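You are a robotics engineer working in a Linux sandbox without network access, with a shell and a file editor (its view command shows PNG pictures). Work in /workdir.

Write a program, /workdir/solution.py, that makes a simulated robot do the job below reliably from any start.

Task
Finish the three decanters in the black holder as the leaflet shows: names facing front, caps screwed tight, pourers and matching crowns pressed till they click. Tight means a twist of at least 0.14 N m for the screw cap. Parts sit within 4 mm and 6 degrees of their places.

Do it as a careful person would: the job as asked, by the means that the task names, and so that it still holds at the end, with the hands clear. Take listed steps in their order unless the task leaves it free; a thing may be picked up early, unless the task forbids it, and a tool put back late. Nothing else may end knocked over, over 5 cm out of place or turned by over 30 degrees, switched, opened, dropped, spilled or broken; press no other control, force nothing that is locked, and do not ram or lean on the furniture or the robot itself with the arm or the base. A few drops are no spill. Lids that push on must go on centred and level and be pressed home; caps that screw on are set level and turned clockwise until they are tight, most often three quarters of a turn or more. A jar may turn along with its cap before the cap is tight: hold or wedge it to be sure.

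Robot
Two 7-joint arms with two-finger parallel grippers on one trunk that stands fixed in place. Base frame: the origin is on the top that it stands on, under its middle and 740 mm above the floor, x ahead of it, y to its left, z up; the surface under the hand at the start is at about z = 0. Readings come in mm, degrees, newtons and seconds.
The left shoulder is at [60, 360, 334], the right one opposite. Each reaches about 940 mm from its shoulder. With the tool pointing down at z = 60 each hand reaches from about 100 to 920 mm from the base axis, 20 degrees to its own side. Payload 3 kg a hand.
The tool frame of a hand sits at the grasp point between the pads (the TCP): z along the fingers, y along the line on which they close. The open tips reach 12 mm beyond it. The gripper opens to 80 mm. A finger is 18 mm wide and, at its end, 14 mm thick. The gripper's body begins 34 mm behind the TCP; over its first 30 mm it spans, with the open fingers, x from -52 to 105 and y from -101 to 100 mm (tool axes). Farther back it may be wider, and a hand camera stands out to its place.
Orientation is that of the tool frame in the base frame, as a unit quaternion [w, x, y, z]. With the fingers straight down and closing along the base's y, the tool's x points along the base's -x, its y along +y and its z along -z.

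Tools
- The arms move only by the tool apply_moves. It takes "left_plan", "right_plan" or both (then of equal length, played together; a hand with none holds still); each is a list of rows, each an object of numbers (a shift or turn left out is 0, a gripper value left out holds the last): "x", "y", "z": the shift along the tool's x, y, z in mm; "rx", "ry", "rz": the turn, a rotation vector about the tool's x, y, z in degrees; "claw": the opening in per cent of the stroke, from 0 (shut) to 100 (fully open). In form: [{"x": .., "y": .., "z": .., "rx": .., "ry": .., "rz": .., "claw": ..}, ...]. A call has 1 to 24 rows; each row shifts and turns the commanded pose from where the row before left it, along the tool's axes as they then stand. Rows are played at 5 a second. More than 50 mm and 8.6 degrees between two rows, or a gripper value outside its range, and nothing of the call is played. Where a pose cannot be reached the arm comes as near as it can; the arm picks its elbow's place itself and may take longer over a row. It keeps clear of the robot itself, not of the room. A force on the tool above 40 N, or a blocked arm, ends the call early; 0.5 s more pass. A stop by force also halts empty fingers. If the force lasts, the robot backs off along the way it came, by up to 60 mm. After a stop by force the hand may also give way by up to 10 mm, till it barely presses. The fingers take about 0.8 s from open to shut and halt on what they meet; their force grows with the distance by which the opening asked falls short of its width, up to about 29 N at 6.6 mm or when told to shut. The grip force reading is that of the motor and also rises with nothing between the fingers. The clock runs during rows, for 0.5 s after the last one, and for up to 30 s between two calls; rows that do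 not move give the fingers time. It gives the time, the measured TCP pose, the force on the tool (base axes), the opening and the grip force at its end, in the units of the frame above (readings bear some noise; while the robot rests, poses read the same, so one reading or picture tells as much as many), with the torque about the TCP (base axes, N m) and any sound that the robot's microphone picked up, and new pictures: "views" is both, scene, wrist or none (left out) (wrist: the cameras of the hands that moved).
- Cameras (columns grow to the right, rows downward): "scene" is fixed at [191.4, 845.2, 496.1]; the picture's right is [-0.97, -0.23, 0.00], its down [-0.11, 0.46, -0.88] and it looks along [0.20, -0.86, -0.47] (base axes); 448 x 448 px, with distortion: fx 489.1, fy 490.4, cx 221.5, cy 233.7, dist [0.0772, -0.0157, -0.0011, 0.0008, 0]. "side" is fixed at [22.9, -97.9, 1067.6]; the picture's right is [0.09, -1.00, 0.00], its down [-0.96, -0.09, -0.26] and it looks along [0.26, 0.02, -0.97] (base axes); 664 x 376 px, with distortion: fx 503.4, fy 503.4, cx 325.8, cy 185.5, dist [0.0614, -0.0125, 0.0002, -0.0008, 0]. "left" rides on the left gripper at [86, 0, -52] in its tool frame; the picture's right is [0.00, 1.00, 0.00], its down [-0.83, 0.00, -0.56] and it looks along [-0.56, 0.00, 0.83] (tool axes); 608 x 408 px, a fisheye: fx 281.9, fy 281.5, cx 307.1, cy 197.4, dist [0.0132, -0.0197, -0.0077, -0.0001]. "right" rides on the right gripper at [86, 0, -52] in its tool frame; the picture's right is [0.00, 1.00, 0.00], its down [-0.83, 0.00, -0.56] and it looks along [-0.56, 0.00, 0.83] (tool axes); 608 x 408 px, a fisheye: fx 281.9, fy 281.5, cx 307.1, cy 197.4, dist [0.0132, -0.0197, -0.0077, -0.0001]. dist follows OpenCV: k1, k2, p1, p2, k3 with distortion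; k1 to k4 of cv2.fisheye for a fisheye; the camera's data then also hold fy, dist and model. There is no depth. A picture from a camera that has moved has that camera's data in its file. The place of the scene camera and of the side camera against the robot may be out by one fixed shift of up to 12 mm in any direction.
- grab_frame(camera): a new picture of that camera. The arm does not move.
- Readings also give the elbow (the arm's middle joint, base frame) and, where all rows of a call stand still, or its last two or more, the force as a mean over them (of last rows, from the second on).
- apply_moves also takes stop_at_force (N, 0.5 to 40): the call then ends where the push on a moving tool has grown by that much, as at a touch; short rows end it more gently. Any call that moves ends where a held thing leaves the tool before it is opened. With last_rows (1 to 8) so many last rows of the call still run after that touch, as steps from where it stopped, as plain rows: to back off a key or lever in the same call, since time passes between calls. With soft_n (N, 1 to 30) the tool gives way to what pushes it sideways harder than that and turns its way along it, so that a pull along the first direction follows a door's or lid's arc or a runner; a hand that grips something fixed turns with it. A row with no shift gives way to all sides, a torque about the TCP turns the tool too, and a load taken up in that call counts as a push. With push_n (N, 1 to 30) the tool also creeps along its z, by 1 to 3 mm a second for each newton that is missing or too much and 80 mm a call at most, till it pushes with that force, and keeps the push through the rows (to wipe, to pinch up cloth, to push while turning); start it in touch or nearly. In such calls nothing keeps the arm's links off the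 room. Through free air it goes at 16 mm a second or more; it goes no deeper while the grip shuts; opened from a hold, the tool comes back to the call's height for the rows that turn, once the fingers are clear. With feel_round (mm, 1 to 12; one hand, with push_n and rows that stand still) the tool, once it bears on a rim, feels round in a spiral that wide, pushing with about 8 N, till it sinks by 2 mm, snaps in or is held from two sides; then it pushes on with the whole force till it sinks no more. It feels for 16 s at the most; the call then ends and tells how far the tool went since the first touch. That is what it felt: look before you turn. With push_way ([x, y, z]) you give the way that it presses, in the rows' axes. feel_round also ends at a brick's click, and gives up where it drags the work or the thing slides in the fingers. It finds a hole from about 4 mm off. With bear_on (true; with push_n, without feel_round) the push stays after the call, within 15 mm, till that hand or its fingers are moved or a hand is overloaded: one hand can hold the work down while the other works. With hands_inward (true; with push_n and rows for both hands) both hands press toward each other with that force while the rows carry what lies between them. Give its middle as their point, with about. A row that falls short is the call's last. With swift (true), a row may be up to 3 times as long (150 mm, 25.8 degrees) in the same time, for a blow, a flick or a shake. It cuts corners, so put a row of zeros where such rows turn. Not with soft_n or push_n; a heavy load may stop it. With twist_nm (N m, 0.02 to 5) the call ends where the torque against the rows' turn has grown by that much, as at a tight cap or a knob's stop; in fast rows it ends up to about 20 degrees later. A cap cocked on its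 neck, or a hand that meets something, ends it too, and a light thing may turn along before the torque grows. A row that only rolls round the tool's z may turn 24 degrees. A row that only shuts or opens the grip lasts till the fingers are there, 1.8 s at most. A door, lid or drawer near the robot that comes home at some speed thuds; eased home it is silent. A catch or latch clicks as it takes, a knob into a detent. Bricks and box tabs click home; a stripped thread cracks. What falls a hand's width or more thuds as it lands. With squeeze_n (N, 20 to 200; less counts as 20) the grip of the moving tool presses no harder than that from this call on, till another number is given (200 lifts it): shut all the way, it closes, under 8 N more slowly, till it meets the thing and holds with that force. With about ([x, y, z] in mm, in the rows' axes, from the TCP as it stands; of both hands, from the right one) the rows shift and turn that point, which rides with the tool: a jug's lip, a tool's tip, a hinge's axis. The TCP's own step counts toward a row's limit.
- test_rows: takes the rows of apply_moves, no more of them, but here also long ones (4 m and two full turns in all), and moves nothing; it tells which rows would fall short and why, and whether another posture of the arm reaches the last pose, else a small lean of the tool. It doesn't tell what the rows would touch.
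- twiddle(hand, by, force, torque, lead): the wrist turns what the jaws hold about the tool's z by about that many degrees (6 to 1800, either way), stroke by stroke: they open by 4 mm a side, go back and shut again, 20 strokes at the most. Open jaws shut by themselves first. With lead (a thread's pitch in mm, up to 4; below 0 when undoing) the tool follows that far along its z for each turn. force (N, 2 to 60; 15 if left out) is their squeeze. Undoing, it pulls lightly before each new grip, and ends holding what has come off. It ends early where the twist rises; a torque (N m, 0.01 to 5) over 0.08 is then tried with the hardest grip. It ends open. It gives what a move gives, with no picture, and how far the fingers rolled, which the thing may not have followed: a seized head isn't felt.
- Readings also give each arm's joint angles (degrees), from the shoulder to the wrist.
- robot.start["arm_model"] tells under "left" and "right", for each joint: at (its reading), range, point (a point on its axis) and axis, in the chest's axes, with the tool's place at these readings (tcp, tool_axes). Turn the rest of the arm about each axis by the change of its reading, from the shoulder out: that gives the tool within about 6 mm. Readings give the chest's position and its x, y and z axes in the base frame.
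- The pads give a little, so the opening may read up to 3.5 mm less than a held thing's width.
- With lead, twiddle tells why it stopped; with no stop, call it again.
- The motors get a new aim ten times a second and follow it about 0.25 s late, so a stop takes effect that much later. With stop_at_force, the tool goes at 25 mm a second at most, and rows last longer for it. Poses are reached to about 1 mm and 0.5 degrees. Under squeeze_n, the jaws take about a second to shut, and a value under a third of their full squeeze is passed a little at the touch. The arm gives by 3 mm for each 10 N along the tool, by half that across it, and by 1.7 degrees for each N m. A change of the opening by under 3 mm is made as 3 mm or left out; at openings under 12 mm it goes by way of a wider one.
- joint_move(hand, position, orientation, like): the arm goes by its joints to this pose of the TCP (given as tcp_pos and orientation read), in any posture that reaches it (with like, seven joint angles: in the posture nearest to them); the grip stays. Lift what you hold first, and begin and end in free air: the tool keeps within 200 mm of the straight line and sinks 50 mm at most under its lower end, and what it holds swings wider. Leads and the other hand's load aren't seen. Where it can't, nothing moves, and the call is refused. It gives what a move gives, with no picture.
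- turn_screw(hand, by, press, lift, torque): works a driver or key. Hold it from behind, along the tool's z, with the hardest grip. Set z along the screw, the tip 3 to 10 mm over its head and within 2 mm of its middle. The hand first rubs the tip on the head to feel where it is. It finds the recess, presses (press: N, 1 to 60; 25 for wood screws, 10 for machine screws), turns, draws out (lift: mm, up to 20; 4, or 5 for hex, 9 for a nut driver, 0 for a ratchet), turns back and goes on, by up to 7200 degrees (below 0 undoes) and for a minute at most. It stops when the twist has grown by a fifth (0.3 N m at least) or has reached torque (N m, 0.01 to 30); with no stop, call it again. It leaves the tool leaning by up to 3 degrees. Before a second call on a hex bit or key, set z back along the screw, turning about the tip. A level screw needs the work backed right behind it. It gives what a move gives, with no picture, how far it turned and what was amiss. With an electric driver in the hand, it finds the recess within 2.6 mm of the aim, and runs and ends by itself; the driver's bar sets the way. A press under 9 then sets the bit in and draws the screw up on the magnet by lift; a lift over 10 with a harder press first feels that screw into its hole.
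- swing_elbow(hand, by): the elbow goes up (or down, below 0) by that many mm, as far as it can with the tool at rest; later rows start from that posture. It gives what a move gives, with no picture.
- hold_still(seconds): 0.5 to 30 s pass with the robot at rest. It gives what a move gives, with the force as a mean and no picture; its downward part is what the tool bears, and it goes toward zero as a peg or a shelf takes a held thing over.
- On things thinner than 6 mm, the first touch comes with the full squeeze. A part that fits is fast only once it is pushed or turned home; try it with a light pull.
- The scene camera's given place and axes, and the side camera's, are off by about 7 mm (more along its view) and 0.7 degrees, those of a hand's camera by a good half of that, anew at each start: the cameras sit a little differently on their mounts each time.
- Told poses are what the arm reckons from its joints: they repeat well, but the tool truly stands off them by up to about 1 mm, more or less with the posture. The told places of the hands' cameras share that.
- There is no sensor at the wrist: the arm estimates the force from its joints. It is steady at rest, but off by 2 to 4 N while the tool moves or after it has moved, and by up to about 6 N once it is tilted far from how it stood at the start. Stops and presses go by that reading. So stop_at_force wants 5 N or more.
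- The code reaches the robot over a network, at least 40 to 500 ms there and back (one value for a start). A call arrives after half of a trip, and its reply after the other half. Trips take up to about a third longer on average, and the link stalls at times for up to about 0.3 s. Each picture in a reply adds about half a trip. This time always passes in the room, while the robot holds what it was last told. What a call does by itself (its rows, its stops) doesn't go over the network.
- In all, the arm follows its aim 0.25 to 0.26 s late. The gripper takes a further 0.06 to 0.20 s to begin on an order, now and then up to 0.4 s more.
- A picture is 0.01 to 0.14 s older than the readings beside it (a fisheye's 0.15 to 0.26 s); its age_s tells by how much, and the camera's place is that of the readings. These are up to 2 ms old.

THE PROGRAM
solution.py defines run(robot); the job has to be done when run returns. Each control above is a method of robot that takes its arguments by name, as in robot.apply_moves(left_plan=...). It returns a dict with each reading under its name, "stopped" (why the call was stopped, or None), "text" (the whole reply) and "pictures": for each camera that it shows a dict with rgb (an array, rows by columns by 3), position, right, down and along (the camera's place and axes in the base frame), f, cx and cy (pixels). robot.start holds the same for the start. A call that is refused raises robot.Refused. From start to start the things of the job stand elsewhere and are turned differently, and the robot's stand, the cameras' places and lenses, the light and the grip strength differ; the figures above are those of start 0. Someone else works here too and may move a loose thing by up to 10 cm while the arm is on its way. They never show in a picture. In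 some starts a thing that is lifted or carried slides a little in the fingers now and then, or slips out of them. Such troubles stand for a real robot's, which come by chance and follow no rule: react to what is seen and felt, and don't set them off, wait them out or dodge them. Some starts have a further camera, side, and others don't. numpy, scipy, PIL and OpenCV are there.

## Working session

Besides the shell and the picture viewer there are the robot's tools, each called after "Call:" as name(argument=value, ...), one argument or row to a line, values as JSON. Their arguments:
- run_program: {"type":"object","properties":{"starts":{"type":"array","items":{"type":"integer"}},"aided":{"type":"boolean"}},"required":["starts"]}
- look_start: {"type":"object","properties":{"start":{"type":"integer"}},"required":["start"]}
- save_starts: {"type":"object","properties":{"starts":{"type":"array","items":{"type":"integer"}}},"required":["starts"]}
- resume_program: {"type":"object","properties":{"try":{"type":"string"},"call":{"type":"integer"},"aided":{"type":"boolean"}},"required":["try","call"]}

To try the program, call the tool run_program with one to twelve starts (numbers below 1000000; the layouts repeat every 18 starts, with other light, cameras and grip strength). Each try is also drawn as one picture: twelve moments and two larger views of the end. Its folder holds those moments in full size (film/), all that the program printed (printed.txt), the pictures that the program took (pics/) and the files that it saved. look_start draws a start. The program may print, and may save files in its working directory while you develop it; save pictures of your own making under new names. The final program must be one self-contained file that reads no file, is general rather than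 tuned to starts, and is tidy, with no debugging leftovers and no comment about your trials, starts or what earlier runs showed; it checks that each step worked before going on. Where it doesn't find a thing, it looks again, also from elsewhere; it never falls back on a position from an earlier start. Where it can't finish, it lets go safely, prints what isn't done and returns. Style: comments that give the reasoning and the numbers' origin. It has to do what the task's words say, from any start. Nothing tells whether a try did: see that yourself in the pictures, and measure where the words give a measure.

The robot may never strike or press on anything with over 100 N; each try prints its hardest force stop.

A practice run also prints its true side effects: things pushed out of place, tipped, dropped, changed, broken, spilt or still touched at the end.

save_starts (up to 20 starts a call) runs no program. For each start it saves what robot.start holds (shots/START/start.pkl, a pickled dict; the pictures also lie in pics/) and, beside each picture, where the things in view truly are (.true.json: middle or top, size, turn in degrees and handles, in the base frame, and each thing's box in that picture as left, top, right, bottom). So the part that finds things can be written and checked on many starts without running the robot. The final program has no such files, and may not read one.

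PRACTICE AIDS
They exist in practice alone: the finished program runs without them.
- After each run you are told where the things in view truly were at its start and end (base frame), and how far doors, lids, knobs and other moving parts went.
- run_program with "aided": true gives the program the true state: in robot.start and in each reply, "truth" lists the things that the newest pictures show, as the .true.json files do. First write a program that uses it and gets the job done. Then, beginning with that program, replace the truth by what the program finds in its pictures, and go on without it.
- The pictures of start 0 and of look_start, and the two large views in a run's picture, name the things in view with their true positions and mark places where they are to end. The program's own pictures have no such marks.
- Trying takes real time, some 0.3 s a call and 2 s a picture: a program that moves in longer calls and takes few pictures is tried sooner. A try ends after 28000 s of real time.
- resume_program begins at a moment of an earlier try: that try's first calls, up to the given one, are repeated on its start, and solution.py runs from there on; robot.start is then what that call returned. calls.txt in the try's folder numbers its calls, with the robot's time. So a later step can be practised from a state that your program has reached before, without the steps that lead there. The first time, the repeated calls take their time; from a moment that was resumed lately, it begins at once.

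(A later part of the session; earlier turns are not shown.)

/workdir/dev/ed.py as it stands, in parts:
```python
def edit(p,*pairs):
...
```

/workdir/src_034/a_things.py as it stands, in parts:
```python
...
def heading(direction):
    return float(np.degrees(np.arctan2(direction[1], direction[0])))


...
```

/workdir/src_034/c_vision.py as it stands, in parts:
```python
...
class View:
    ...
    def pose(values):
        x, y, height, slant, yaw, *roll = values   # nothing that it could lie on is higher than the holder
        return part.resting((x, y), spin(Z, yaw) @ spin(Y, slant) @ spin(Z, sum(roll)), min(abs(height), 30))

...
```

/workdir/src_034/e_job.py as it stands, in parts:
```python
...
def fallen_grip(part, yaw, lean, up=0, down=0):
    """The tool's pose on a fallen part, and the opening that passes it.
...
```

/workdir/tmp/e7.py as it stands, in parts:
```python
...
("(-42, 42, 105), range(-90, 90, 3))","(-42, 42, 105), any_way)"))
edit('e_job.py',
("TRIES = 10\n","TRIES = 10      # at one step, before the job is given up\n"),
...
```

```bash
cd /workdir; sed -n 920,1330p solution.py
```

```text
    """Where everything is, how to get an arm past it, and how to look for what is missing."""

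    def __init__(self, robot):
        self.arms = [Arm(robot, side) for side in ('left', 'right')]
        self.table = fixture((-300, 1000), (-1000, 1000), (-50, 0))
        # The camera post that stands between the arms' feet.
        self.mast = Thing('mast', 'pale', pieces=[box((-60, 88), (-30, 30), (0, 105)), lathe((55, 0), (55, 60)),
                                                  lathe((32, 0), (32, 1100))])
        # Till the holder tells better, the wall on the right is taken to be close by.
        wall = min(-540, carried(self.arms[1].pose, HAND_SKIN)[:, 1].min() - MARGIN)
        self.walls = [fixture((-300, 800), (wall - 50, wall), (0, 1500))]
        self.unknown = [fixture((220, 800), (-700, 700), (0, 290))]   # not yet looked at
        self.holder = self.rack = self.leaflet = None
        self.loose = []
        self.last_seen = []   # where parts were that have gone since
        self.in_turn = None   # the kind of part that is being put on
        self.stacks = {colour: [] for colour in COLOURS}   # what stands in each pocket

    def things(self, but=None):
        """All that may be in the way of a hand or of a look."""
        mounted = [part for stack in self.stacks.values() for part in stack]
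        every = [self.holder, self.rack, self.leaflet, self.mast, *self.walls, *self.loose, *mounted]
        every += [thing for arm in self.arms for thing in (arm.foot, arm.column, arm.held)]
        return [thing for thing in every if thing and thing is not but]

    def pocket(self, colour):
        """The pose of a decanter in its pocket; its x faces, with the name, look to front and back."""
        return self.holder.pose @ frame((0, POCKET_PITCH * (1 - COLOURS.index(colour)), STEPS['decanter'].home))

    def seat(self, colour, height):
        """An upright pose on the axis of a colour's decanter, or of its empty pocket."""
        stack = self.stacks[colour]
        at = carried(stack[0].pose, 130 * Z) if stack else self.pocket(colour)[:3, 3]
        return frame((at[0], at[1], height), self.pocket(colour)[:3, :3])

    # ---- moving

    def obstacles(self, arm, but=None):
        """The other arm counts as resting, since it is sent there before this one moves."""
        things = [thing for thing in self.things(but) if thing is not arm.held]
        return things + self.unknown + [self.table] + [other.resting for other in self.arms if other is not arm]

    @staticmethod
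    def link_gap(arm, joints, things):
        """The balls round the links are generous by about 10 mm."""
        others = [thing for thing in things if thing not in (arm.foot, arm.column)]
        return 10 + clearance(*arm.chain.links(joints), others)

    @staticmethod
    def legs(arm, start, end, hold):
        """Cut a move into legs short enough for joint_move to go directly; an upright load stays so."""
        count = int(np.ceil((np.abs(end - start) / [45, 45, 45, 45, 45, 45, 95]).max()))
        way = list(np.linspace(start, end, max(count, 1) + 1))
        upright = hold is not None and all(tilt(arm.chain.forward(joints)[0] @ hold) < 10 for joints in (start, end))
        for k in range(1, count if upright else 0):
            tool = arm.chain.forward(way[k])[0]
            load = tool @ hold
            if tilt(load) > 5:
                tool[:3, :3] = spin(unit(np.cross(load[:3, 2], Z)), tilt(load)) @ tool[:3, :3]
                level = arm.chain.easiest(tool, way[k])
                way[k] = way[k] if level is None else level
        return way

    def route(self, arm, start, goal, load=None, hold=None):
        """A short, low and clear way between two postures, as a list of postures; or None.

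        If the direct way is blocked, it leads through poses over its ends and in between. The
        shortest chain of these is checked, and links that fail are struck out one by one.
        """
        things = self.obstacles(arm, load)
        points = [HAND_SKIN, finger_skin(STEPS[load.kind].width if load else 80)]
        if load:
            points += [carried(hold, skin(*np.c_[piece.min(0), piece.max(0)], step=13)) for piece in load.pieces]
        points = np.vstack(points)

        def gap(joints):
            tool = arm.chain.forward(joints)[0]
            return tool, clearance(carried(tool, points), 0, things, self.link_gap(arm, joints, things))

        def clear(joints):
            # Over its two ends a way can't be roomier than they are; the margin grows from there.
            tool, room = gap(joints)
            needed = [least - 0.3 * abs(least) - 1 + 0.2 * apart(tool, end) for end, least in ends]
            return room >= min(MARGIN, *needed)

        @lru_cache(maxsize=None)
        def link(i, j):
            way = self.legs(arm, nodes[i], nodes[j], hold)
            if any(map(arm.shuns, way[1:])):
                return None
            checks = np.vstack([np.linspace(a, b, int(np.abs((b - a) / [2, 2, 3, 2, 4, 4, 8]).max()) + 2)[1:]
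                                for a, b in zip(way, way[1:])])
            return way[1:] if all(clear(joints) for first in (2, 0, 3, 1) for joints in checks[first::4]) else None

        nodes, ends = [start, goal], [gap(start), gap(goal)]
        if link(0, 1) or arm.shuns(goal):
            return link(0, 1)
        for joints, (tool, _), (far, _) in zip((start, goal), ends, ends[::-1]):
            poses = [raised(tool, up) for up in (35, 70, 110, 150, 200, 270)]
            for share, height in itertools.product((0.25, 0.55), (130, 200, 250, 300, 350, SAFE_HEIGHT)):
                x, y = tool[:2, 3] + share * (far - tool)[:2, 3]
                poses.append(frame((max(x, 200 + 180 * share), y, height), tool[:3, :3]))
            postures = [arm.chain.easiest(pose, joints) for pose in poses]
            nodes += [posture for posture in postures if posture is not None and clear(posture)]
        heights = np.array([arm.chain.forward(joints)[0][2, 3] for joints in nodes])
        lengths = np.linalg.norm((np.array(nodes)[:, None] - nodes) * [1, 1, 1, 1, 0.5, 0.5, 0.3], axis=2)
        lengths = 10 + lengths * (1 + (heights[:, None] + heights) / 600)
        while True:
            before = dijkstra(lengths, indices=0, return_predecessors=True)[1]
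            if before[1] < 0:
                return None
            chain = [1]
            while chain[0] != 0:
                chain.insert(0, before[chain[0]])
            blocked = next((pair for pair in zip(chain, chain[1:]) if not link(*pair)), None)
            if blocked is None:
                return [joints for pair in zip(chain, chain[1:]) for joints in link(*pair)]
            lengths[blocked] = lengths[blocked[::-1]] = np.inf

    def travel(self, arm, goal):
        for mover, posture in [(other, other.rest) for other in self.arms if other is not arm] + [(arm, goal)]:
            if np.abs(mover.joints - posture).max() < 2:
                continue
            way = self.route(mover, mover.joints, posture, mover.held, mover.hold if mover.held else None)
            if way is None:
                raise Setback(f'the {mover.side} arm has no clear way')
            for joints in way:
                mover.swing(joints)

    # ---- looking

    def look_from(self, pose, arms):
        """A list with the view from a tool pose; it is empty if no arm gets there with ease.

        No hand goes behind the robot, where no camera has looked.
        """
        options = [(arm, arm.chain.easiest(pose)) for arm in arms if not arm.held and pose[0, 3] > 0]
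        options = [(arm.chain.strain(joints)[0], arm, joints) for arm, joints in options if joints is not None]
        for strain, arm, joints in sorted(options, key=lambda option: option[0] + 1.5 * option[1].at_rest):
            things, hand = self.obstacles(arm), carried(pose, np.vstack([HAND_SKIN, finger_skin(80)]))
            room = clearance(hand, 0, things, self.link_gap(arm, joints, things))
            if strain < 4 and room > MARGIN and self.route(arm, arm.joints, joints):
                with suppress(Refusal):
                    self.travel(arm, joints)
                    return [arm.look()]
        return []

    def look_round(self, spot, headings, height=270, part=None):
        """Views of a place on the table, or of a part there; the camera's axis is 34 degrees off the tool's.

        Where no hand gets, or the part would be hidden, a view from nearby or from higher up will do.
        """
        views = []
        for yaw in headings:
            for up, turn, lean in itertools.product((0, 70, 140), (0, 25, -25), (0, -20, 15)):
                tool = frame(turn=tool_turn(yaw + turn, lean))
                offset, sight = (tool @ self.arms[0].mount)[:3, [3, 2]].T
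                eye = np.r_[spot[:2], 0] + sight * (height + up + offset[2]) / sight[2]
                if part and any((other.crossed(eye, part.middle[None], 0) < 1).any() for other in self.things(part)):
                    continue
                view = self.look_from(frame(eye - offset) @ tool, self.arms)
                views += view
                if view:
                    break
        return views

    def find_fixture(self, kind, colour, views, height, inner, outer, yaws):
        """The holder, rack or leaflet, by its colour and footprint; they match by 0.5 or more."""
        for spot in ((300, 0), (300, -300), (500, 0), (300, 300), None):
            pose, match = find_slab(views, colour, height, inner, outer, yaws)
            if match > 0.35:
                return Thing(kind, colour, pose)
            if spot:
                views += self.look_round(spot, (0, 90, -90), SAFE_HEIGHT)
        raise Setback(f'the {kind} is not to be seen')

    def survey(self):
        """Find everything, and calibrate both hand cameras on the holder."""
        for arm in self.arms:
            arm.glide(raised(arm.aim, max(SAFE_HEIGHT - arm.aim[2, 3], 1)))
        views = []
        for arm in self.arms:   # three views from above cover each arm's half of the table
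            for x, y, lean in ((400, 330, -25), (330, 170, -30), (330, 0, 0)):
                views += self.look_from(frame((x, y * arm.outward, SAFE_HEIGHT), tool_turn(0, lean)), [arm])
        # Each fixture is sought as its footprint with bare table round it; of the leaflet, its lower edge.
        any_way, facing = range(-90, 90, 3), range(-30, 31, 2)
        self.holder = self.find_fixture('holder', 'black', views, 15, (-42, 42, 184), (-70, 70, 212), any_way)
        self.leaflet = self.find_fixture('leaflet', 'pale', views, 0, (0, 40, 210), (-40, 40, 250), facing)
        self.leaflet.pose = self.leaflet.pose @ frame(turn=spin(Y, LEAFLET_LEAN))
        self.walls = [fixture(*spans, self.holder.pose) for spans in SURROUNDINGS]
        self.unknown = [fixture((100, 800), (-700, 700), (0, 140))]   # no part is taller

        # Only the last joint turns between these views, which parts the camera's error from the holder's place.
        over = self.holder.pose[:3, 3] + [15, 0, 230]
        for arm, yaw in itertools.product(reversed(self.arms), (30, -60, -150, -240)):
            views += self.look_from(frame(over, tool_turn(yaw * arm.outward)), [arm])
        fit(self.holder, views, (10, 10, 0, 0, 0, 3), reaches=(12, 8, 5, 3, 2, 2), mounts=self.arms)

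        self.rack = self.find_fixture('rack', 'wood', views, 14, (-22, 22, 85), (-42, 42, 105), any_way)
        fit(self.rack, views, (6, 6, 0, 0, 0, 3), self.things(self.rack))
        self.check_places(views)
        self.take_stock(views)
        self.unknown = []
        self.look_for_missing()

    def missing(self):
        missing = list(NEEDED)
        for thing in self.things():
            if (thing.kind, thing.colour) in missing:
                missing.remove((thing.kind, thing.colour))
        return missing

    def lose(self, part):
        self.loose.remove(part)
        self.last_seen.append(part.middle)

    def strike_out(self, views, reach=250):
        """Forget the loose parts that the views show to be gone from their places."""
        for part in list(self.loose):
            near = [view for view in views if apart(view.tool, part.pose) < reach]
            score = likeness(part, near, self.things(part))
            if score is not None and score < GONE:
                self.lose(part)

    def lacks(self, part):
        """Whether such a part is missing, and its place not taken by another."""
        return ((part.kind, part.colour) in self.missing()
                and all(np.linalg.norm(part.middle - other.middle) > 0.8 * part.size for other in self.loose))

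    def check_places(self, views):
        """Add the pourers in the rack, and missing parts that have dropped onto a seat."""
        parts = [Thing('pourer', 'pale', self.rack.pose @ frame((0, slot * RACK_PITCH, 2))) for slot in (-1, 0, 1)]
        for (kind, colour), pocket in itertools.product(sorted(set(self.missing())), COLOURS):
            if self.in_turn == kind and len(self.stacks[pocket]) == list(STEPS).index(kind):
                parts.append(Thing(kind, colour, self.seat(pocket, STEPS[kind].rest)))
        for part in parts:
            if self.lacks(part) and (likeness(part, views, self.things()) or 0) > 0.6:   # a bare neck gets to 0.5
                self.loose.append(part)

    def search(self, kinds, views, place):
        """Candidates for the missing parts of some kinds, the likeliest first."""
        found = [pair for kind, colour in sorted(set(self.missing())) if kind in kinds
                 for pair in search(kind, colour, views, self.things(), place)]
        return [part for score, part in sorted(found, key=lambda pair: -pair[0]) if score > LIKELY]

    def take_stock(self, views):
        """Add the parts that stand on the table. The tall ones come first, as they hide others."""
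        for kinds in (('decanter',), ('crown',), ('cap', 'collar')):
            known = len(self.loose)
            for part in self.search(kinds, views, settle):
                if self.lacks(part) and clearance(np.r_[part.middle[:2], 5][None], 0, self.things()) > 5:
                    self.loose.append(part)
            for part in self.loose[known:]:
                if part.kind == 'decanter':   # once more, now that it is known which hides which
                    settle(part, views, self.things(part), (-12, 0, 12))
                    self.read_name(part, views)

    def examine(self, part):
        """Look at a part from close by, to see if it is there and how it stands or lies."""
        self.loose.append(part)
        views = self.look_round(part.middle, (45, 135, 225, 315), 140 + 0.7 * part.size, part)
        if not views:
            self.lose(part)
            return
        others, expected = self.things(part), part.middle
        locate(part, views, others)
        if np.linalg.norm(part.middle - expected) > part.size / 2:   # once more, now centred on it
            locate(part, views, others)
        if not part.fallen and part.pose[2, 3] < 4:
            part.pose = part.resting(part.middle[:2], spin(Z, heading(part.pose[:3, 1])))
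            if part.kind == 'decanter':
                settle(part, views, others, (-6, 0, 6))
                part.named = 0.0
                self.read_name(part, views)
        if (likeness(part, views, others) or 0) < LIKELY or not on_map(part.middle[:2]):
            self.lose(part)
        self.strike_out(views)

    def read_name(self, decanter, views):
        """Add to what is known of the name's faces, and turn the pose so that they are its x faces."""
        evidence = decanter.named + name_evidence(decanter, views, self.things(decanter))
        if evidence < 0:
            decanter.pose = decanter.pose @ frame(turn=spin(Z, 90))
        decanter.named = abs(evidence)

    def look_for_missing(self):
        """Look round where parts were last seen, then all over the table, till nothing is missing."""
        spots = self.last_seen[::-1]
        first = spots[0][:2] if spots else np.array([300, 0])
        spots += sorted(itertools.product((170, 420), (0, -220, 220, -440, 440)),
                        key=lambda spot: np.linalg.norm(first - spot))
        for spot in spots:
            if not self.missing():
                break
            views = self.look_round(spot, (0, 120, 240))
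            self.strike_out(views, reach=300)
            self.check_places(views)
            for part in self.search(STEPS, views, locate):
                if self.lacks(part):
                    self.examine(part)
        self.last_seen = []

# ----------------------------------------------------------------------- job

HOVER = 65      # this far above its grip the hand sees a part whole, with the tips clear of it
OVER_RIM = 24   # a part is brought this far over its seat's rim before the last look
TOUCH = 6       # the force reading wanders by up to 4 N
TWIST = 0.25    # N m; 0.14 is asked for, the rest covers the error of the reading
THREAD = 3      # the cap's pitch
TRIES = 10      # at one step, before the job is given up
LYING = 20      # the cost of leaving a part lying; an easy grip costs about 1, a tight one 10
ELBOW_ROOM = 150   # a neighbour within this may keep the hand, which is 200 wide, from a part
# Where to try a part that lands on the rim, as (along the camera's view, across it, turned).
# The fits have about 1 mm of play; a square decanter that is turned by 3 degrees uses it all up.
NEARBY = [(0, 0), (-1.1, 0), (1.1, 0), (0, 1.1), (0, -1.1)]
ROUND_SHIFTS = [(*shift, 0) for shift in NEARBY] + list(lathe((2.2, 0), sides=8))
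SQUARE_SHIFTS = [(*shift, 0) for shift in NEARBY] + [(*shift, turn) for shift in NEARBY for turn in (2.2, -2.2)]


def crowding(gap, ample):
    """The cost of a gap that is less than ample."""
    return 3 * max(1 - gap / ample, 0) ** 2 + 12 * max(1 - gap / 8, 0) ** 2 if gap > 2 else np.inf


def cheapest(choices):
    """The result of the cheapest choice, or None.

    Each choice is a generator that runs up its cost in stages, the quick ones first. Only the
    cheapest so far is taken further, so the first to get through is the best.
    """
    queue = [(0.0, index, choice) for index, choice in enumerate(choices)]
    while queue and queue[0][0] < np.inf:
        cost, index, choice = queue[0]
        try:
            heapq.heapreplace(queue, (cost + next(choice), index, choice))
        except StopIteration as through:
            return through.value
    return None


def tip_dip(lean):
    """How far the lowest corner of the finger tips hangs below the TCP."""
    return TIP * np.cos(np.radians(lean)) + 9 * abs(np.sin(np.radians(lean)))


def standing_grip(part, yaw, lean):
    """The tool's pose on a standing part; the tips go equally deep at any lean."""
    return frame(carried(part.pose, (STEPS[part.kind].grip - TIP + tip_dip(lean)) * Z), tool_turn(yaw, lean))


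def fallen_grip(part, yaw, lean, up=0, down=0):
    """The tool's pose on a fallen part, and the opening that passes it.

    Closing across it, the outer half of the pads takes its waist, or a decanter's body some way
    down from there. Closing along it, they take its ends, high enough to meet the rim of its mouth.
    """
    turn, step = tool_turn(yaw, lean), STEPS[part.kind]
    corners = carried(part.pose, part.corners)
    at, opening = carried(part.pose, (step.waist - down) * Z) - 4 * turn[:, 2], np.ptp(corners @ turn[:, 1]) + 15
    if part.kind == 'decanter':
        opening = 80 if down else step.opening - 4
    elif abs(turn[:, 1] @ part.pose[:3, 2]) > 0.6:
        at = part.middle + MOUTHS[part.kind][0][0, 0] * Z
    at[2] = max(at[2], corners[:, 2].min() + tip_dip(lean) + 2) + up
    return frame(at, turn), opening


def ways_down(part, hold):
    """The leans with which a held part can be set on the table, as (cost, lean), the best first.

    If it can't be stood up yet, lying is better than standing on its head.
    """
    ways, steady = [], STEPS[part.kind].steady
    for lean in range(-60, 61, 3):
        pose = part.resting((0, 0), tool_turn(0, lean) @ hold[:3, :3])
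        tool, slant = pose @ inverse(hold), tilt(pose)
        if part.kind == 'collar':
            slant = min(slant, 180 - slant)
        if carried(tool, HAND_SKIN)[:, 2].min() > 4 and tool[2, 3] > tip_dip(lean):
            lying = LYING + ((slant - 90) / 15) ** 2 if 60 < slant < 120 else 2 * LYING
            ways.append(((5 * (slant / steady) ** 2 if slant < steady else lying) + (lean / 50) ** 2, lean))
    return sorted(ways)


class Job:
    def __init__(self, robot):
        self.room = Room(robot)
        self.setback = None      # the latest, till the hands have recovered from it
        self.spots = Counter()   # how often something was set down on each spot of the table

    # ---- planning

    def approach(self, arm, kind, hold, colour):
        """The easiest way to hold a part over its seat: (cost, postures, the part's last yaw).

        A decanter can go in two ways round. Round parts go on in any turn, and two postures a
        quarter turn apart are chosen, for two looks at the decanter.
        """
        room, step = self.room, STEPS[kind]
        yaws = (0, 180) if kind == 'decanter' else range(0, 360, 30)
        seated = {yaw: room.seat(colour, step.home) @ frame(turn=spin(Z, yaw)) @ inverse(hold) for yaw in yaws}
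        postures = {yaw: arm.chain.easiest(raised(seated[yaw], step.rim + OVER_RIM - step.home)) for yaw in yaws}
        beside = [part for other in COLOURS if other != colour for part in room.stacks[other]]
        options = []
        for yaw, turn in itertools.product(yaws, (0,) if kind == 'decanter' else (90, -90)):
            first, last = postures[(yaw + turn) % 360], postures[yaw]
            if first is not None and last is not None and np.abs(first - last).max() < 120:
                cost = (arm.chain.strain([first, last]).mean() + ((last[6] - arm.chain.range[6].mean()) / 200) ** 2
                        + crowding(clearance(carried(seated[yaw], HAND_SKIN), 0, beside), 18))
                options.append((cost, [first, last] if turn else [last], yaw))
        return min(options, key=lambda option: option[0], default=(np.inf, None, None))
```

```bash
cd /workdir; sed -n 1330,1730p solution.py; awk 'length>118{print FILENAME": "FNR": "length}' solution.py; python3 -m pyflakes solution.py 2>&1 | head
```

```text
        return min(options, key=lambda option: option[0], default=(np.inf, None, None))

    def access(self, arm, tool, opening, part):
        """The costs of bringing a hand down to a part; returns the posture above it."""
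        room = self.room
        hand, fingers = carried(tool, HAND_SKIN), finger_skin(opening)
        if not part.fallen:   # the very tips come close to the rack or the seat by design
            fingers = fingers[fingers[:, 2] < TIP - 5]
        near = [thing for thing in room.things(part) if thing is not arm.held]
        free = (clearance(hand, 0, [part, room.table]) > 4   # closer to a column, the robot swings its elbow about
                and clearance(hand, 0, [each.column for each in room.arms]) > 19)
        yield crowding(clearance(hand, 0, near), 25) if free else np.inf
        fingers = carried(tool, fingers)
        passes = clearance(fingers, 0, [part]) > -1   # the fingers' boxes are 1 mm too large
        yield crowding(clearance(fingers, 0, near), 10) if passes else np.inf
        joints = arm.chain.easiest(tool)
        strain = np.inf if joints is None else arm.chain.strain(joints)[0]
        yield strain + LYING * (strain > 7)   # rather than contort the arm, shift the part first
        above, obstacles = arm.chain.easiest(raised(tool, HOVER), joints), room.obstacles(arm, part)
        yield np.inf if above is None else crowding(min(
            clearance(hand + HOVER * Z, 0, obstacles),
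            *(room.link_gap(arm, posture, obstacles) for posture in (joints, above))), 35)
        return above

    def choose_grip(self, part, colour=None):
        """The grip that leaves most room and strains the joints least, here and where the part goes.

        Returns the arm, its posture above the part, the opening and the tool's pose; or None.
        Without a colour the part is only to be moved.
        """
        room, on_head = self.room, tilt(part.pose) > 165

        @lru_cache(maxsize=None)
        def seating(arm, yaw, lean):
            return self.approach(arm, part.kind, inverse(standing_grip(part, yaw, lean)) @ part.pose, colour)

        def when_standing(arm, yaw, lean):
            yield (lean / 18) ** 2 + 0.3 * arm.at_rest
            tool, opening = standing_grip(part, yaw, lean), STEPS[part.kind].opening
            above = yield from self.access(arm, tool, opening, part)
            if colour:
                cost, postures, _ = seating(arm, yaw if part.kind == 'decanter' else 0, lean)
                yield cost
                yield 0 if room.route(arm, above, postures[0], part, inverse(tool) @ part.pose) else np.inf
            yield 0 if room.route(arm, arm.joints, above) else np.inf
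            return arm, above, opening, tool

        def when_fallen(arm, yaw, skew, lean, up, down):
            yield (up / 4) ** 2 + (lean / 50) ** 2 + (LYING + (skew / 15) ** 2 if skew else 0)
            tool, opening = fallen_grip(part, heading(part.pose[:3, 0 if on_head else 2]) + yaw + skew, lean, up, down)
            above = yield from self.access(arm, tool, opening, part)
            yield min(ways_down(part, inverse(tool) @ part.pose), default=(np.inf,))[0]
            yield 0 if room.route(arm, arm.joints, above) else np.inf
            return arm, above, opening, tool

        if not part.fallen:
            choices = itertools.product(room.arms, range(0, 360, 5), range(-40, 41, 5))
            return cheapest(itertools.starmap(when_standing, choices))
        # Where no square grip has room, the hand comes in askew and the pads turn the part square.
        yaws, skews, downs = range(0, 360, 90), range(-40, 41, 10), (0,)
        if part.kind == 'decanter':
            skews, downs = (0, -15, 15), (0, 40, 70, 100)
        elif on_head:
            yaws, skews = range(0, 360, 15), (0,)
        choices = itertools.product(room.arms, yaws, skews, range(-60, 61, 4), (0, 4), downs)
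        return cheapest(itertools.starmap(when_fallen, choices))

    def choose_spot(self, arm, wanted):
        """Where to set the held part down: the spot, the tool's pose there and the posture above it; or None.

        A part that will still lie needs room for the grip that stands it up. One that was
        in the way of the wanted part goes well away from that.
        """
        room, part, hold = self.room, arm.held, arm.hold

        @lru_cache(maxsize=None)
        def spot_cost(spot):
            gap = clearance(np.array([[*spot, 10], [*spot, 60]]), part.size, room.things(part), 90)
            return 2 * crowding(gap, 90) + np.linalg.norm(part.middle[:2] - spot) / 250 + 2 * self.spots[spot]

        def stages(way, spot, yaw):
            yield way[0] + spot_cost(spot)
            placed = Thing(part.kind, pose=part.resting(spot, tool_turn(yaw, way[1]) @ hold[:3, :3]))
            tool = placed.pose @ inverse(hold)
            yield crowding(clearance(carried(placed.pose, placed.corners), 0, room.things(part)), 30)
            above = yield from self.access(arm, tool, arm.opening, placed)
            if way[0] >= LYING:
                next_grip = fallen_grip(placed, heading(placed.pose[:3, 2]), -44)   # half of the quarter turn
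                for cost in itertools.accumulate(self.access(arm, *next_grip, placed)):
                    if cost > LYING:
                        break
                yield min(cost, LYING)
            yield 0 if room.route(arm, arm.joints, above, part, hold) else np.inf
            return spot, tool, above

        # Far enough from the robot to be seen all round, and 150 mm from the bench's ends.
        spots = itertools.product(range(200, 540, 45), room.holder.pose[1, 3] + np.arange(-450, 451, 45))
        if wanted not in (None, part):
            spots = [spot for spot in spots if np.linalg.norm(wanted.middle[:2] - spot) > ELBOW_ROOM + part.size]
        choices = itertools.product(ways_down(part, hold)[:3], spots, range(0, 360, 30))
        return cheapest(itertools.starmap(stages, choices))

    # ---- picking up

    @staticmethod
    def come_down(arm, goal, point, heights):
        """Stop at some heights over a goal, each time taking out what the stops so far were off by.

        Friction leaves the joints up to 2 mm short, by an amount that stays about the same while
        they keep their direction. `point` (tool axes) is the one that has to be right.
        """
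        lag = None
        for height in heights:
            stop = frame(height * Z - (0 if lag is None else lag)) @ goal
            if not arm.glide(stop, step=20, stop_at_force=TOUCH + 3):
                return False
            off = carried(arm.pose, point) - carried(arm.aim, point)
            lag = off if lag is None else 0.7 * off + 0.3 * lag
        return True

    def next_part(self, kind, colour):
        """A loose part for this step: of like parts one that blocks a seat, or a standing one, the least tried."""
        if self.room.last_seen:
            self.room.look_for_missing()
        wrong = set(COLOURS) - {colour}
        for _ in range(2):
            parts = [part for part in self.room.loose if part.kind == kind and part.colour not in wrong]
            if parts:
                return min(parts, key=lambda part: (part.pose[2, 3] < 100, part.fallen, part.tried, -part.pose[1, 3]))
            self.room.look_for_missing()
        raise Setback(f'no {kind} is to be seen')

    def pick(self, part, arm, above, opening, tool):
        """Take a part and lift it; returns the arm that holds it."""
        room, step = self.room, STEPS[part.kind]
        room.travel(arm, above)
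        arm.jaws(opening)

        # Someone may have moved it, or a neighbour, while the arm was on its way.
        view, planned = arm.look(), part.middle
        room.strike_out([view])
        if room.last_seen:
            raise Setback(f'something has been moved near the {part}')
        if part.kind == 'pourer' or part.fallen:
            fit(part, [view], (1.5, 1.5, 0, 0, 0, 0), room.things(part), (4, 3, 2), frame(planned))
        else:
            settle(part, [view], room.things(part), (-6, 0, 6))

        if not self.come_down(arm, frame(part.middle - planned) @ tool, np.zeros(3), (30, 12, 0)):
            arm.barred.append(above)
            if arm.stopped:
                room.lose(part)
            raise Setback(f'the hand does not get down to the {part}')
        arm.jaws(0)
        if arm.width < EMPTY or not part.fallen and abs(arm.width - step.width) > 2.5:
            room.lose(part)
            raise Setback(f'the fingers closed on {arm.width} mm, which is not the {part}')
        room.loose.remove(part)
        arm.held, arm.hold = part, inverse(arm.pose) @ part.pose
        if abs(arm.hold[1, 2]) < 0.5:   # the fingers have centred it
            arm.hold[1, 3] -= carried(arm.hold, step.waist * Z)[1]
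        if not arm.glide(raised(arm.aim, 22), step=8) or not arm.glide(raised(arm.aim, 25), step=25):
            raise Setback(f'the {part} did not come up')
        return arm

    def put_down(self, arm, wanted=None):
        """Set the held part on a free spot of the table, on its foot if the hand can turn it so far."""
        room, part = self.room, arm.held
        below = raised(arm.pose, -carried(part.pose, part.corners)[:, 2].min())   # the last resort
        spot, tool, above = self.choose_spot(arm, wanted) or (None, below, arm.joints)
        self.spots[spot] += 1
        room.travel(arm, above)
        tips = carried(tool, finger_skin(arm.width))[:, 2].min()   # they are not to touch the table
        if arm.glide(raised(tool, 12), step=15, stop_at_force=TOUCH + 3):
            arm.glide(raised(tool, max(-3, 1 - tips)), step=2, stop_at_force=TOUCH)
        arm.glide(raised(arm.pose, 1))
        arm.held = None
        arm.jaws(min(arm.opening + 8, 80))
        arm.glide(raised(arm.pose, HOVER), step=15)
        room.examine(part)

    def fetch(self, kind, colour):
        """Pick up a part for a step. One that has fallen is first stood up, one that is hemmed in is freed."""
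        room = self.room
        for _ in range(TRIES):
            part = wanted = self.next_part(kind, colour)
            part.tried += 1
            if kind == 'decanter' and part.named < 1 and not part.fallen:
                room.read_name(part, room.look_round(part.middle, (0, 90, 180, 270), part=part))
            grip = self.choose_grip(part, colour)
            if grip and not part.fallen:
                return self.pick(part, *grip)
            near = [other for other in room.loose if other is not part and apart(other.pose, part.pose) < ELBOW_ROOM]
            near.sort(key=lambda other: apart(other.pose, wanted.pose))
            while not grip:
                if not near:
                    room.lose(wanted)   # it is looked for anew, in case it was seen wrongly
                    raise Setback(f'no hand gets at the {kind}')
                part = near.pop(0)
                grip = self.choose_grip(part)
            self.put_down(self.pick(part, *grip), wanted)
        raise Setback(f'the {kind} does not stand up')

    # ---- putting on

    def measure_hold(self, arm, view):
        """See how the part sits in the fingers; it can slide and swing only between their faces."""
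        part, others = arm.held, self.room.things(arm.held)
        held, square = part.pose, part.kind == 'decanter'
        across = unit(np.cross(arm.pose[:3, 1], held[:3, 2]))
        pivot = frame(arm.pose[:3, 3], np.c_[across, np.cross(held[:3, 2], across), held[:3, 2]])
        agreeing = fit(part, [view], (1.5, 1, 0.4, 0.2, 0.3, 3 * square), others, (6, 3, 2), pivot)
        best = (1.5 * agreeing, part.pose)   # shading alone can make a false slide fit a third better
        # A pourer's edges are too faint to tell a slide from the background: if it misses, it is taken anew.
        slides = itertools.product((-5, 0, 5), (-9, -4.5, 0, 4.5), (-10, 0, 10)) if part.kind != 'pourer' else ()
        for x, z, swing in slides:
            part.pose = pivot @ nudge(np.array([x, 0, z, 0, swing, 0])) @ inverse(pivot) @ held
            agreeing = fit(part, [view], (4, 1, 4, 0.3, 6, 3 * square), others, (9, 4, 2), pivot)
            best = max(best, (agreeing, part.pose), key=lambda pair: pair[0])
        part.pose = best[1]
        arm.hold = inverse(arm.pose) @ part.pose
        change = inverse(pivot) @ part.pose @ inverse(held) @ pivot
        return np.linalg.norm(change[:3, 3]) > 4 or tilt(change) > 3

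    def lower(self, arm, height, force=TOUCH, step=5):
        """Lower the held part's foot towards a height. True if it got there without a touch."""
        return arm.glide(raised(arm.aim, height - (arm.aim @ arm.hold)[2, 3]), step=step, stop_at_force=force)

    def line_up(self, arm, colour):
        """Bring the held part over its seat and measure both; returns the tool's pose at the rim."""
        room, part = self.room, arm.held
        for _ in range(3):
            _, postures, yaw = self.approach(arm, part.kind, arm.hold, colour)
            if postures is None:
                raise Setback(f'the {arm.side} arm does not reach the {colour} pocket')
            views = []
            for joints in postures:
                room.travel(arm, joints)
                views.append(arm.look())
            if not self.measure_hold(arm, views[-1]):
                break
        room.strike_out(views)
        if part.kind != 'decanter':
            # Each view tells best what lies across it; with both, the arm's own error drops out.
            decanter = room.stacks[colour][0]
            fit(decanter, views, (1.5, 1.5, 0, 0, 0, 2), room.things(decanter))
        return room.seat(colour, STEPS[part.kind].rim) @ frame(turn=spin(Z, yaw)) @ inverse(arm.hold)

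    def set_on(self, arm, colour):
        """Lower the held part past the rim of its seat till it rests.

        If it lands on the rim it is lifted and tried a little to one side: sliding it across
        would drag the decanter, which stands only 20 mm deep in its pocket.
        """
        part, step = arm.held, STEPS[arm.held.kind]
        goal = self.line_up(arm, colour)
        ahead, jams = unit(np.cross(goal[:3, 1], Z)), 0
        if part.kind == 'crown':   # its outline puts it 0.6 mm nearer to the camera than it is
            goal = frame(-0.6 * ahead) @ goal
        for along, across, turn in SQUARE_SHIFTS if part.kind == 'decanter' else ROUND_SHIFTS:
            arm.heard = ''
            tool = (frame(along * ahead + across * np.cross(Z, ahead)) @ goal
                    @ arm.hold @ frame(turn=spin(Z, turn)) @ inverse(arm.hold))
            if self.come_down(arm, tool, arm.hold[:3, 3], (12, 7, 3)) and self.lower(arm, step.rim - 5, step=1.5):
                self.lower(arm, step.rest - 4, step=4)
            height = part.pose[2, 3]
            if height < step.rest + 3:
                return
            arm.glide(raised(arm.aim, step.rim + 18 - height), step=8)
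            jams += height < step.rim - 8
            if jams == 2:   # it gets past the rim and sticks, so it is askew in the fingers
                break
        raise Setback(f'the {part} does not go on')

    def press_home(self, arm):
        """Press till the part clicks, harder each time; push fits take up to 30 N.

        The arm gives 3 mm for 10 N, so it aims that much deeper.
        """
        for force in (22, 28, 34):
            if 'snap' in arm.heard or 'click' in arm.heard:
                return
            self.lower(arm, arm.held.pose[2, 3] - 4 - 0.3 * force, force, step=2)
            arm.glide(arm.pose)
        if 'snap' not in arm.heard and 'click' not in arm.heard:
            raise Setback(f'the {arm.held} did not click')

    def screw_tight(self, arm, cap):
        """Turn the cap that rests on the thread; the square pocket keeps the decanter from turning."""
        upright = frame(cap.pose[:3, 3] + (STEPS['cap'].rest - STEPS['cap'].home + STEPS['cap'].grip) * Z,
                        tool_turn(heading(-arm.pose[:3, 0])))
        if tilt(upright @ inverse(arm.pose)) > 2 or np.linalg.norm((upright - arm.pose)[:3, 3]) > 1.5:
            arm.glide(upright)
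        top, rolled, tight = arm.pose[2, 3], 0, False
        while not tight and rolled < 2000:
            reply = arm.call('twiddle', hand=arm.side, by=1080, force=15, torque=TWIST, lead=THREAD)
            arm.aim, tight = arm.pose, 'torque asked' in (arm.stopped or '')
            rolled += max(float(reply.get('fingers rolled', 0)), 100)
        if not tight or rolled < 500 or top - arm.pose[2, 3] < 1.5:   # the thread has two turns
            # It is cocked or has not caught. Undone, it stays in the fingers and can be taken anew.
            arm.call('twiddle', hand=arm.side, by=-1440, force=15, torque=2 * TWIST, lead=-THREAD)
            arm.aim = arm.pose
            arm.jaws(0)
            arm.held, arm.hold = cap, inverse(standing_grip(cap, 0, 0)) @ cap.pose
            raise Setback('the cap did not come tight')

    def inspect(self, arm, stack):
        """Step back and see that the last part sits where it should, and a decanter's name faces front."""
        room, part = self.room, stack[-1]
        arm.glide(raised(arm.pose, HOVER + 10), step=20)
        views, others = [arm.look()], room.things(part)
        if part.kind == 'decanter':
            views += room.look_round(part.middle, (180,)) or room.look_round(part.middle, (0,))
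            fit(part, views, (1, 1, 0, 0, 0, 2), others)
        room.strike_out(views)
        score = likeness(part, views, others)
        if score is not None and score < GONE:
            room.last_seen.append(stack.pop().middle)
            raise Setback(f'the {part} is not on its seat')
        if part.kind == 'decanter' and name_evidence(part, views, others) < -0.3:
            part.named = 0.0
            room.read_name(part, views)
            room.loose.append(stack.pop())
            raise Setback(f'the name on the {part} faces sideways')

    def mount(self, kind, colour):
        """One step of the leaflet, for one decanter."""
        room, step = self.room, STEPS[kind]
        room.in_turn = kind
        arm = self.fetch(kind, colour)
        part = arm.held
        self.set_on(arm, colour)
        if kind in ('pourer', 'crown'):
            self.press_home(arm)
        arm.held = None
        arm.jaws(step.opening)
        part.pose = room.seat(colour, step.home)
        if kind == 'cap':
            self.screw_tight(arm, part)
        room.stacks[colour].append(part)
        self.inspect(arm, room.stacks[colour])

    def recover(self):
        """Open empty fingers and get the hands up; set down what they hold, to take it anew."""
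        for arm in self.room.arms:
            if not arm.held and arm.width < arm.opening - 5:
                arm.jaws(arm.opening)
            if arm.pose[2, 3] < 230 and not isinstance(self.setback, Refusal):
                arm.glide(raised(arm.pose, 40), step=10)
            if arm.held:
                self.put_down(arm)

    def attempt(self, task, *arguments):
        """Try a task, after recovering from the setback before; True if it worked."""
        try:
            if self.setback:
                self.recover()
            self.setback = None
            task(*arguments)
        except (Setback, ValueError, cv2.error) as setback:   # the latter: a picture showed too little
            self.setback = setback
            if isinstance(setback, Slipped):
                self.room.last_seen.append(setback.part.middle)
            print(setback)
        return not self.setback

    def withdraw(self):
        for arm in self.room.arms:
            self.room.travel(arm, arm.rest)

    def undone(self):
        return [(kind, colour) for index, kind in enumerate(STEPS) for colour in reversed(COLOURS)
                if len(self.room.stacks[colour]) <= index]

    def finish(self):
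        """Work through the leaflet, as far as it goes.

        The leaflet leaves the order of the decanters free, so one that gives trouble waits
        for the others, whose parts are then out of the way.
        """
        failures = Counter()
        if any(self.attempt(self.room.survey) for _ in range(TRIES)):
            while steps := self.undone():
                step = min((step for step in steps if step[0] == steps[0][0]), key=failures.__getitem__)
                if failures[step] == TRIES:
                    break
                failures[step] += not self.attempt(self.mount, *step)
        any(self.attempt(self.withdraw) for _ in range(TRIES))


def run(robot):
    job = Job(robot)
    job.finish()
    undone = ', '.join(f'{kind} ({colour})' for kind, colour in job.undone())
    print(f'not done: {undone}' if undone else 'done')
solution.py: 1379: 119
python3.13: No module named pyflakes
```

```bash
cd /workdir; python3 - <<'EOF'
import sys
sys.path.insert(0,'dev')
from ed import edit
edit('e_job.py',
("""            tool, opening = fallen_grip(part, heading(part.pose[:3, 0 if on_head else 2]) + yaw + skew, lean, up, down)
""","""            along = heading(part.pose[:3, 0 if on_head else 2])
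            tool, opening = fallen_grip(part, along + yaw + skew, lean, up, down)
"""))
EOF
cat build.py; tail -n 5 src/d_room.py | cat -A | cut -c1-100; head -n 4 src/e_job.py | cat -A | cut -c1-100
```

```text
import glob,sys
final='final' in sys.argv
out=''
for f in sorted(glob.glob('/workdir/src/*.py')):
    if final and '/z' in f: continue
    out+=''.join(l for l in open(f) if not (final and l.rstrip().endswith('#DBG')))
compile(out,'solution.py','exec')
open('/workdir/solution.py','w').write(out.rstrip('\n')+'\n'); print(len(out.splitlines()),'lines')
            for part in self.search(STEPS, views, locate):$
                if self.lacks(part):$
                    self.examine(part)$
        self.last_seen = []$
$
# ----------------------------------------------------------------------- job$
$
HOVER = 65      # this far above its grip the hand sees a part whole, with the tips clear of it$
OVER_RIM = 24   # a part is brought this far over its seat's rim before the last look$
```

```bash
cd /workdir; echo >> src/d_room.py; python3 build.py final; awk 'length>118{print FILENAME": "FNR": "length}' solution.py; grep -n -B3 "^# -----" solution.py | cut -c1-90; grep -n -i "dbg\|log(\|truth\|open(\|print(" solution.py; python3 - <<'EOF'
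import ast,re
src=open('/workdir/solution.py').read()
t=ast.parse(src)
names=set()
for n in ast.walk(t):
    if isinstance(n,(ast.FunctionDef,ast.ClassDef)): names.add(n.name)
for n in t.body:
    if isinstance(n,ast.Assign):
        for tg in n.targets:
            for x in ast.walk(tg):
                if isinstance(x,ast.Name): names.add(x.id)
    if isinstance(n,(ast.Import,ast.ImportFrom)):
        for a in n.names: names.add((a.asname or a.name).split('.')[0])
print([n for n in names if len(re.findall(r'\b'+n+r'\b',src))<2])
EOF
rm -rf src_036; cp -r src src_036; cp solution.py tmp/final_036.py
```

```text
1726 lines
39-        self.part = part
40-
41-
42:# ------------------------------------------------------------------ geometry
--
122-    return grid[(grid[:, :, None] == spans).any((1, 2))]
123-
124-
125:# -------------------------------------------------------------------- things
--
227-    return enough
228-
229-
230:# ---------------------------------------------------------------------- arms
--
484-        return View(reply['pictures'][self.side], self)
485-
486-
487:# -------------------------------------------------------------------- vision
--
901-    return evidence
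902-
903-
904:# ---------------------------------------------------------------------- room
--
1220-        self.last_seen = []
1221-
1222-
1223:# ----------------------------------------------------------------------- job
1695:            print(setback)
1726:    print(f'not done: {undone}' if undone else 'done')
['__str__']
```

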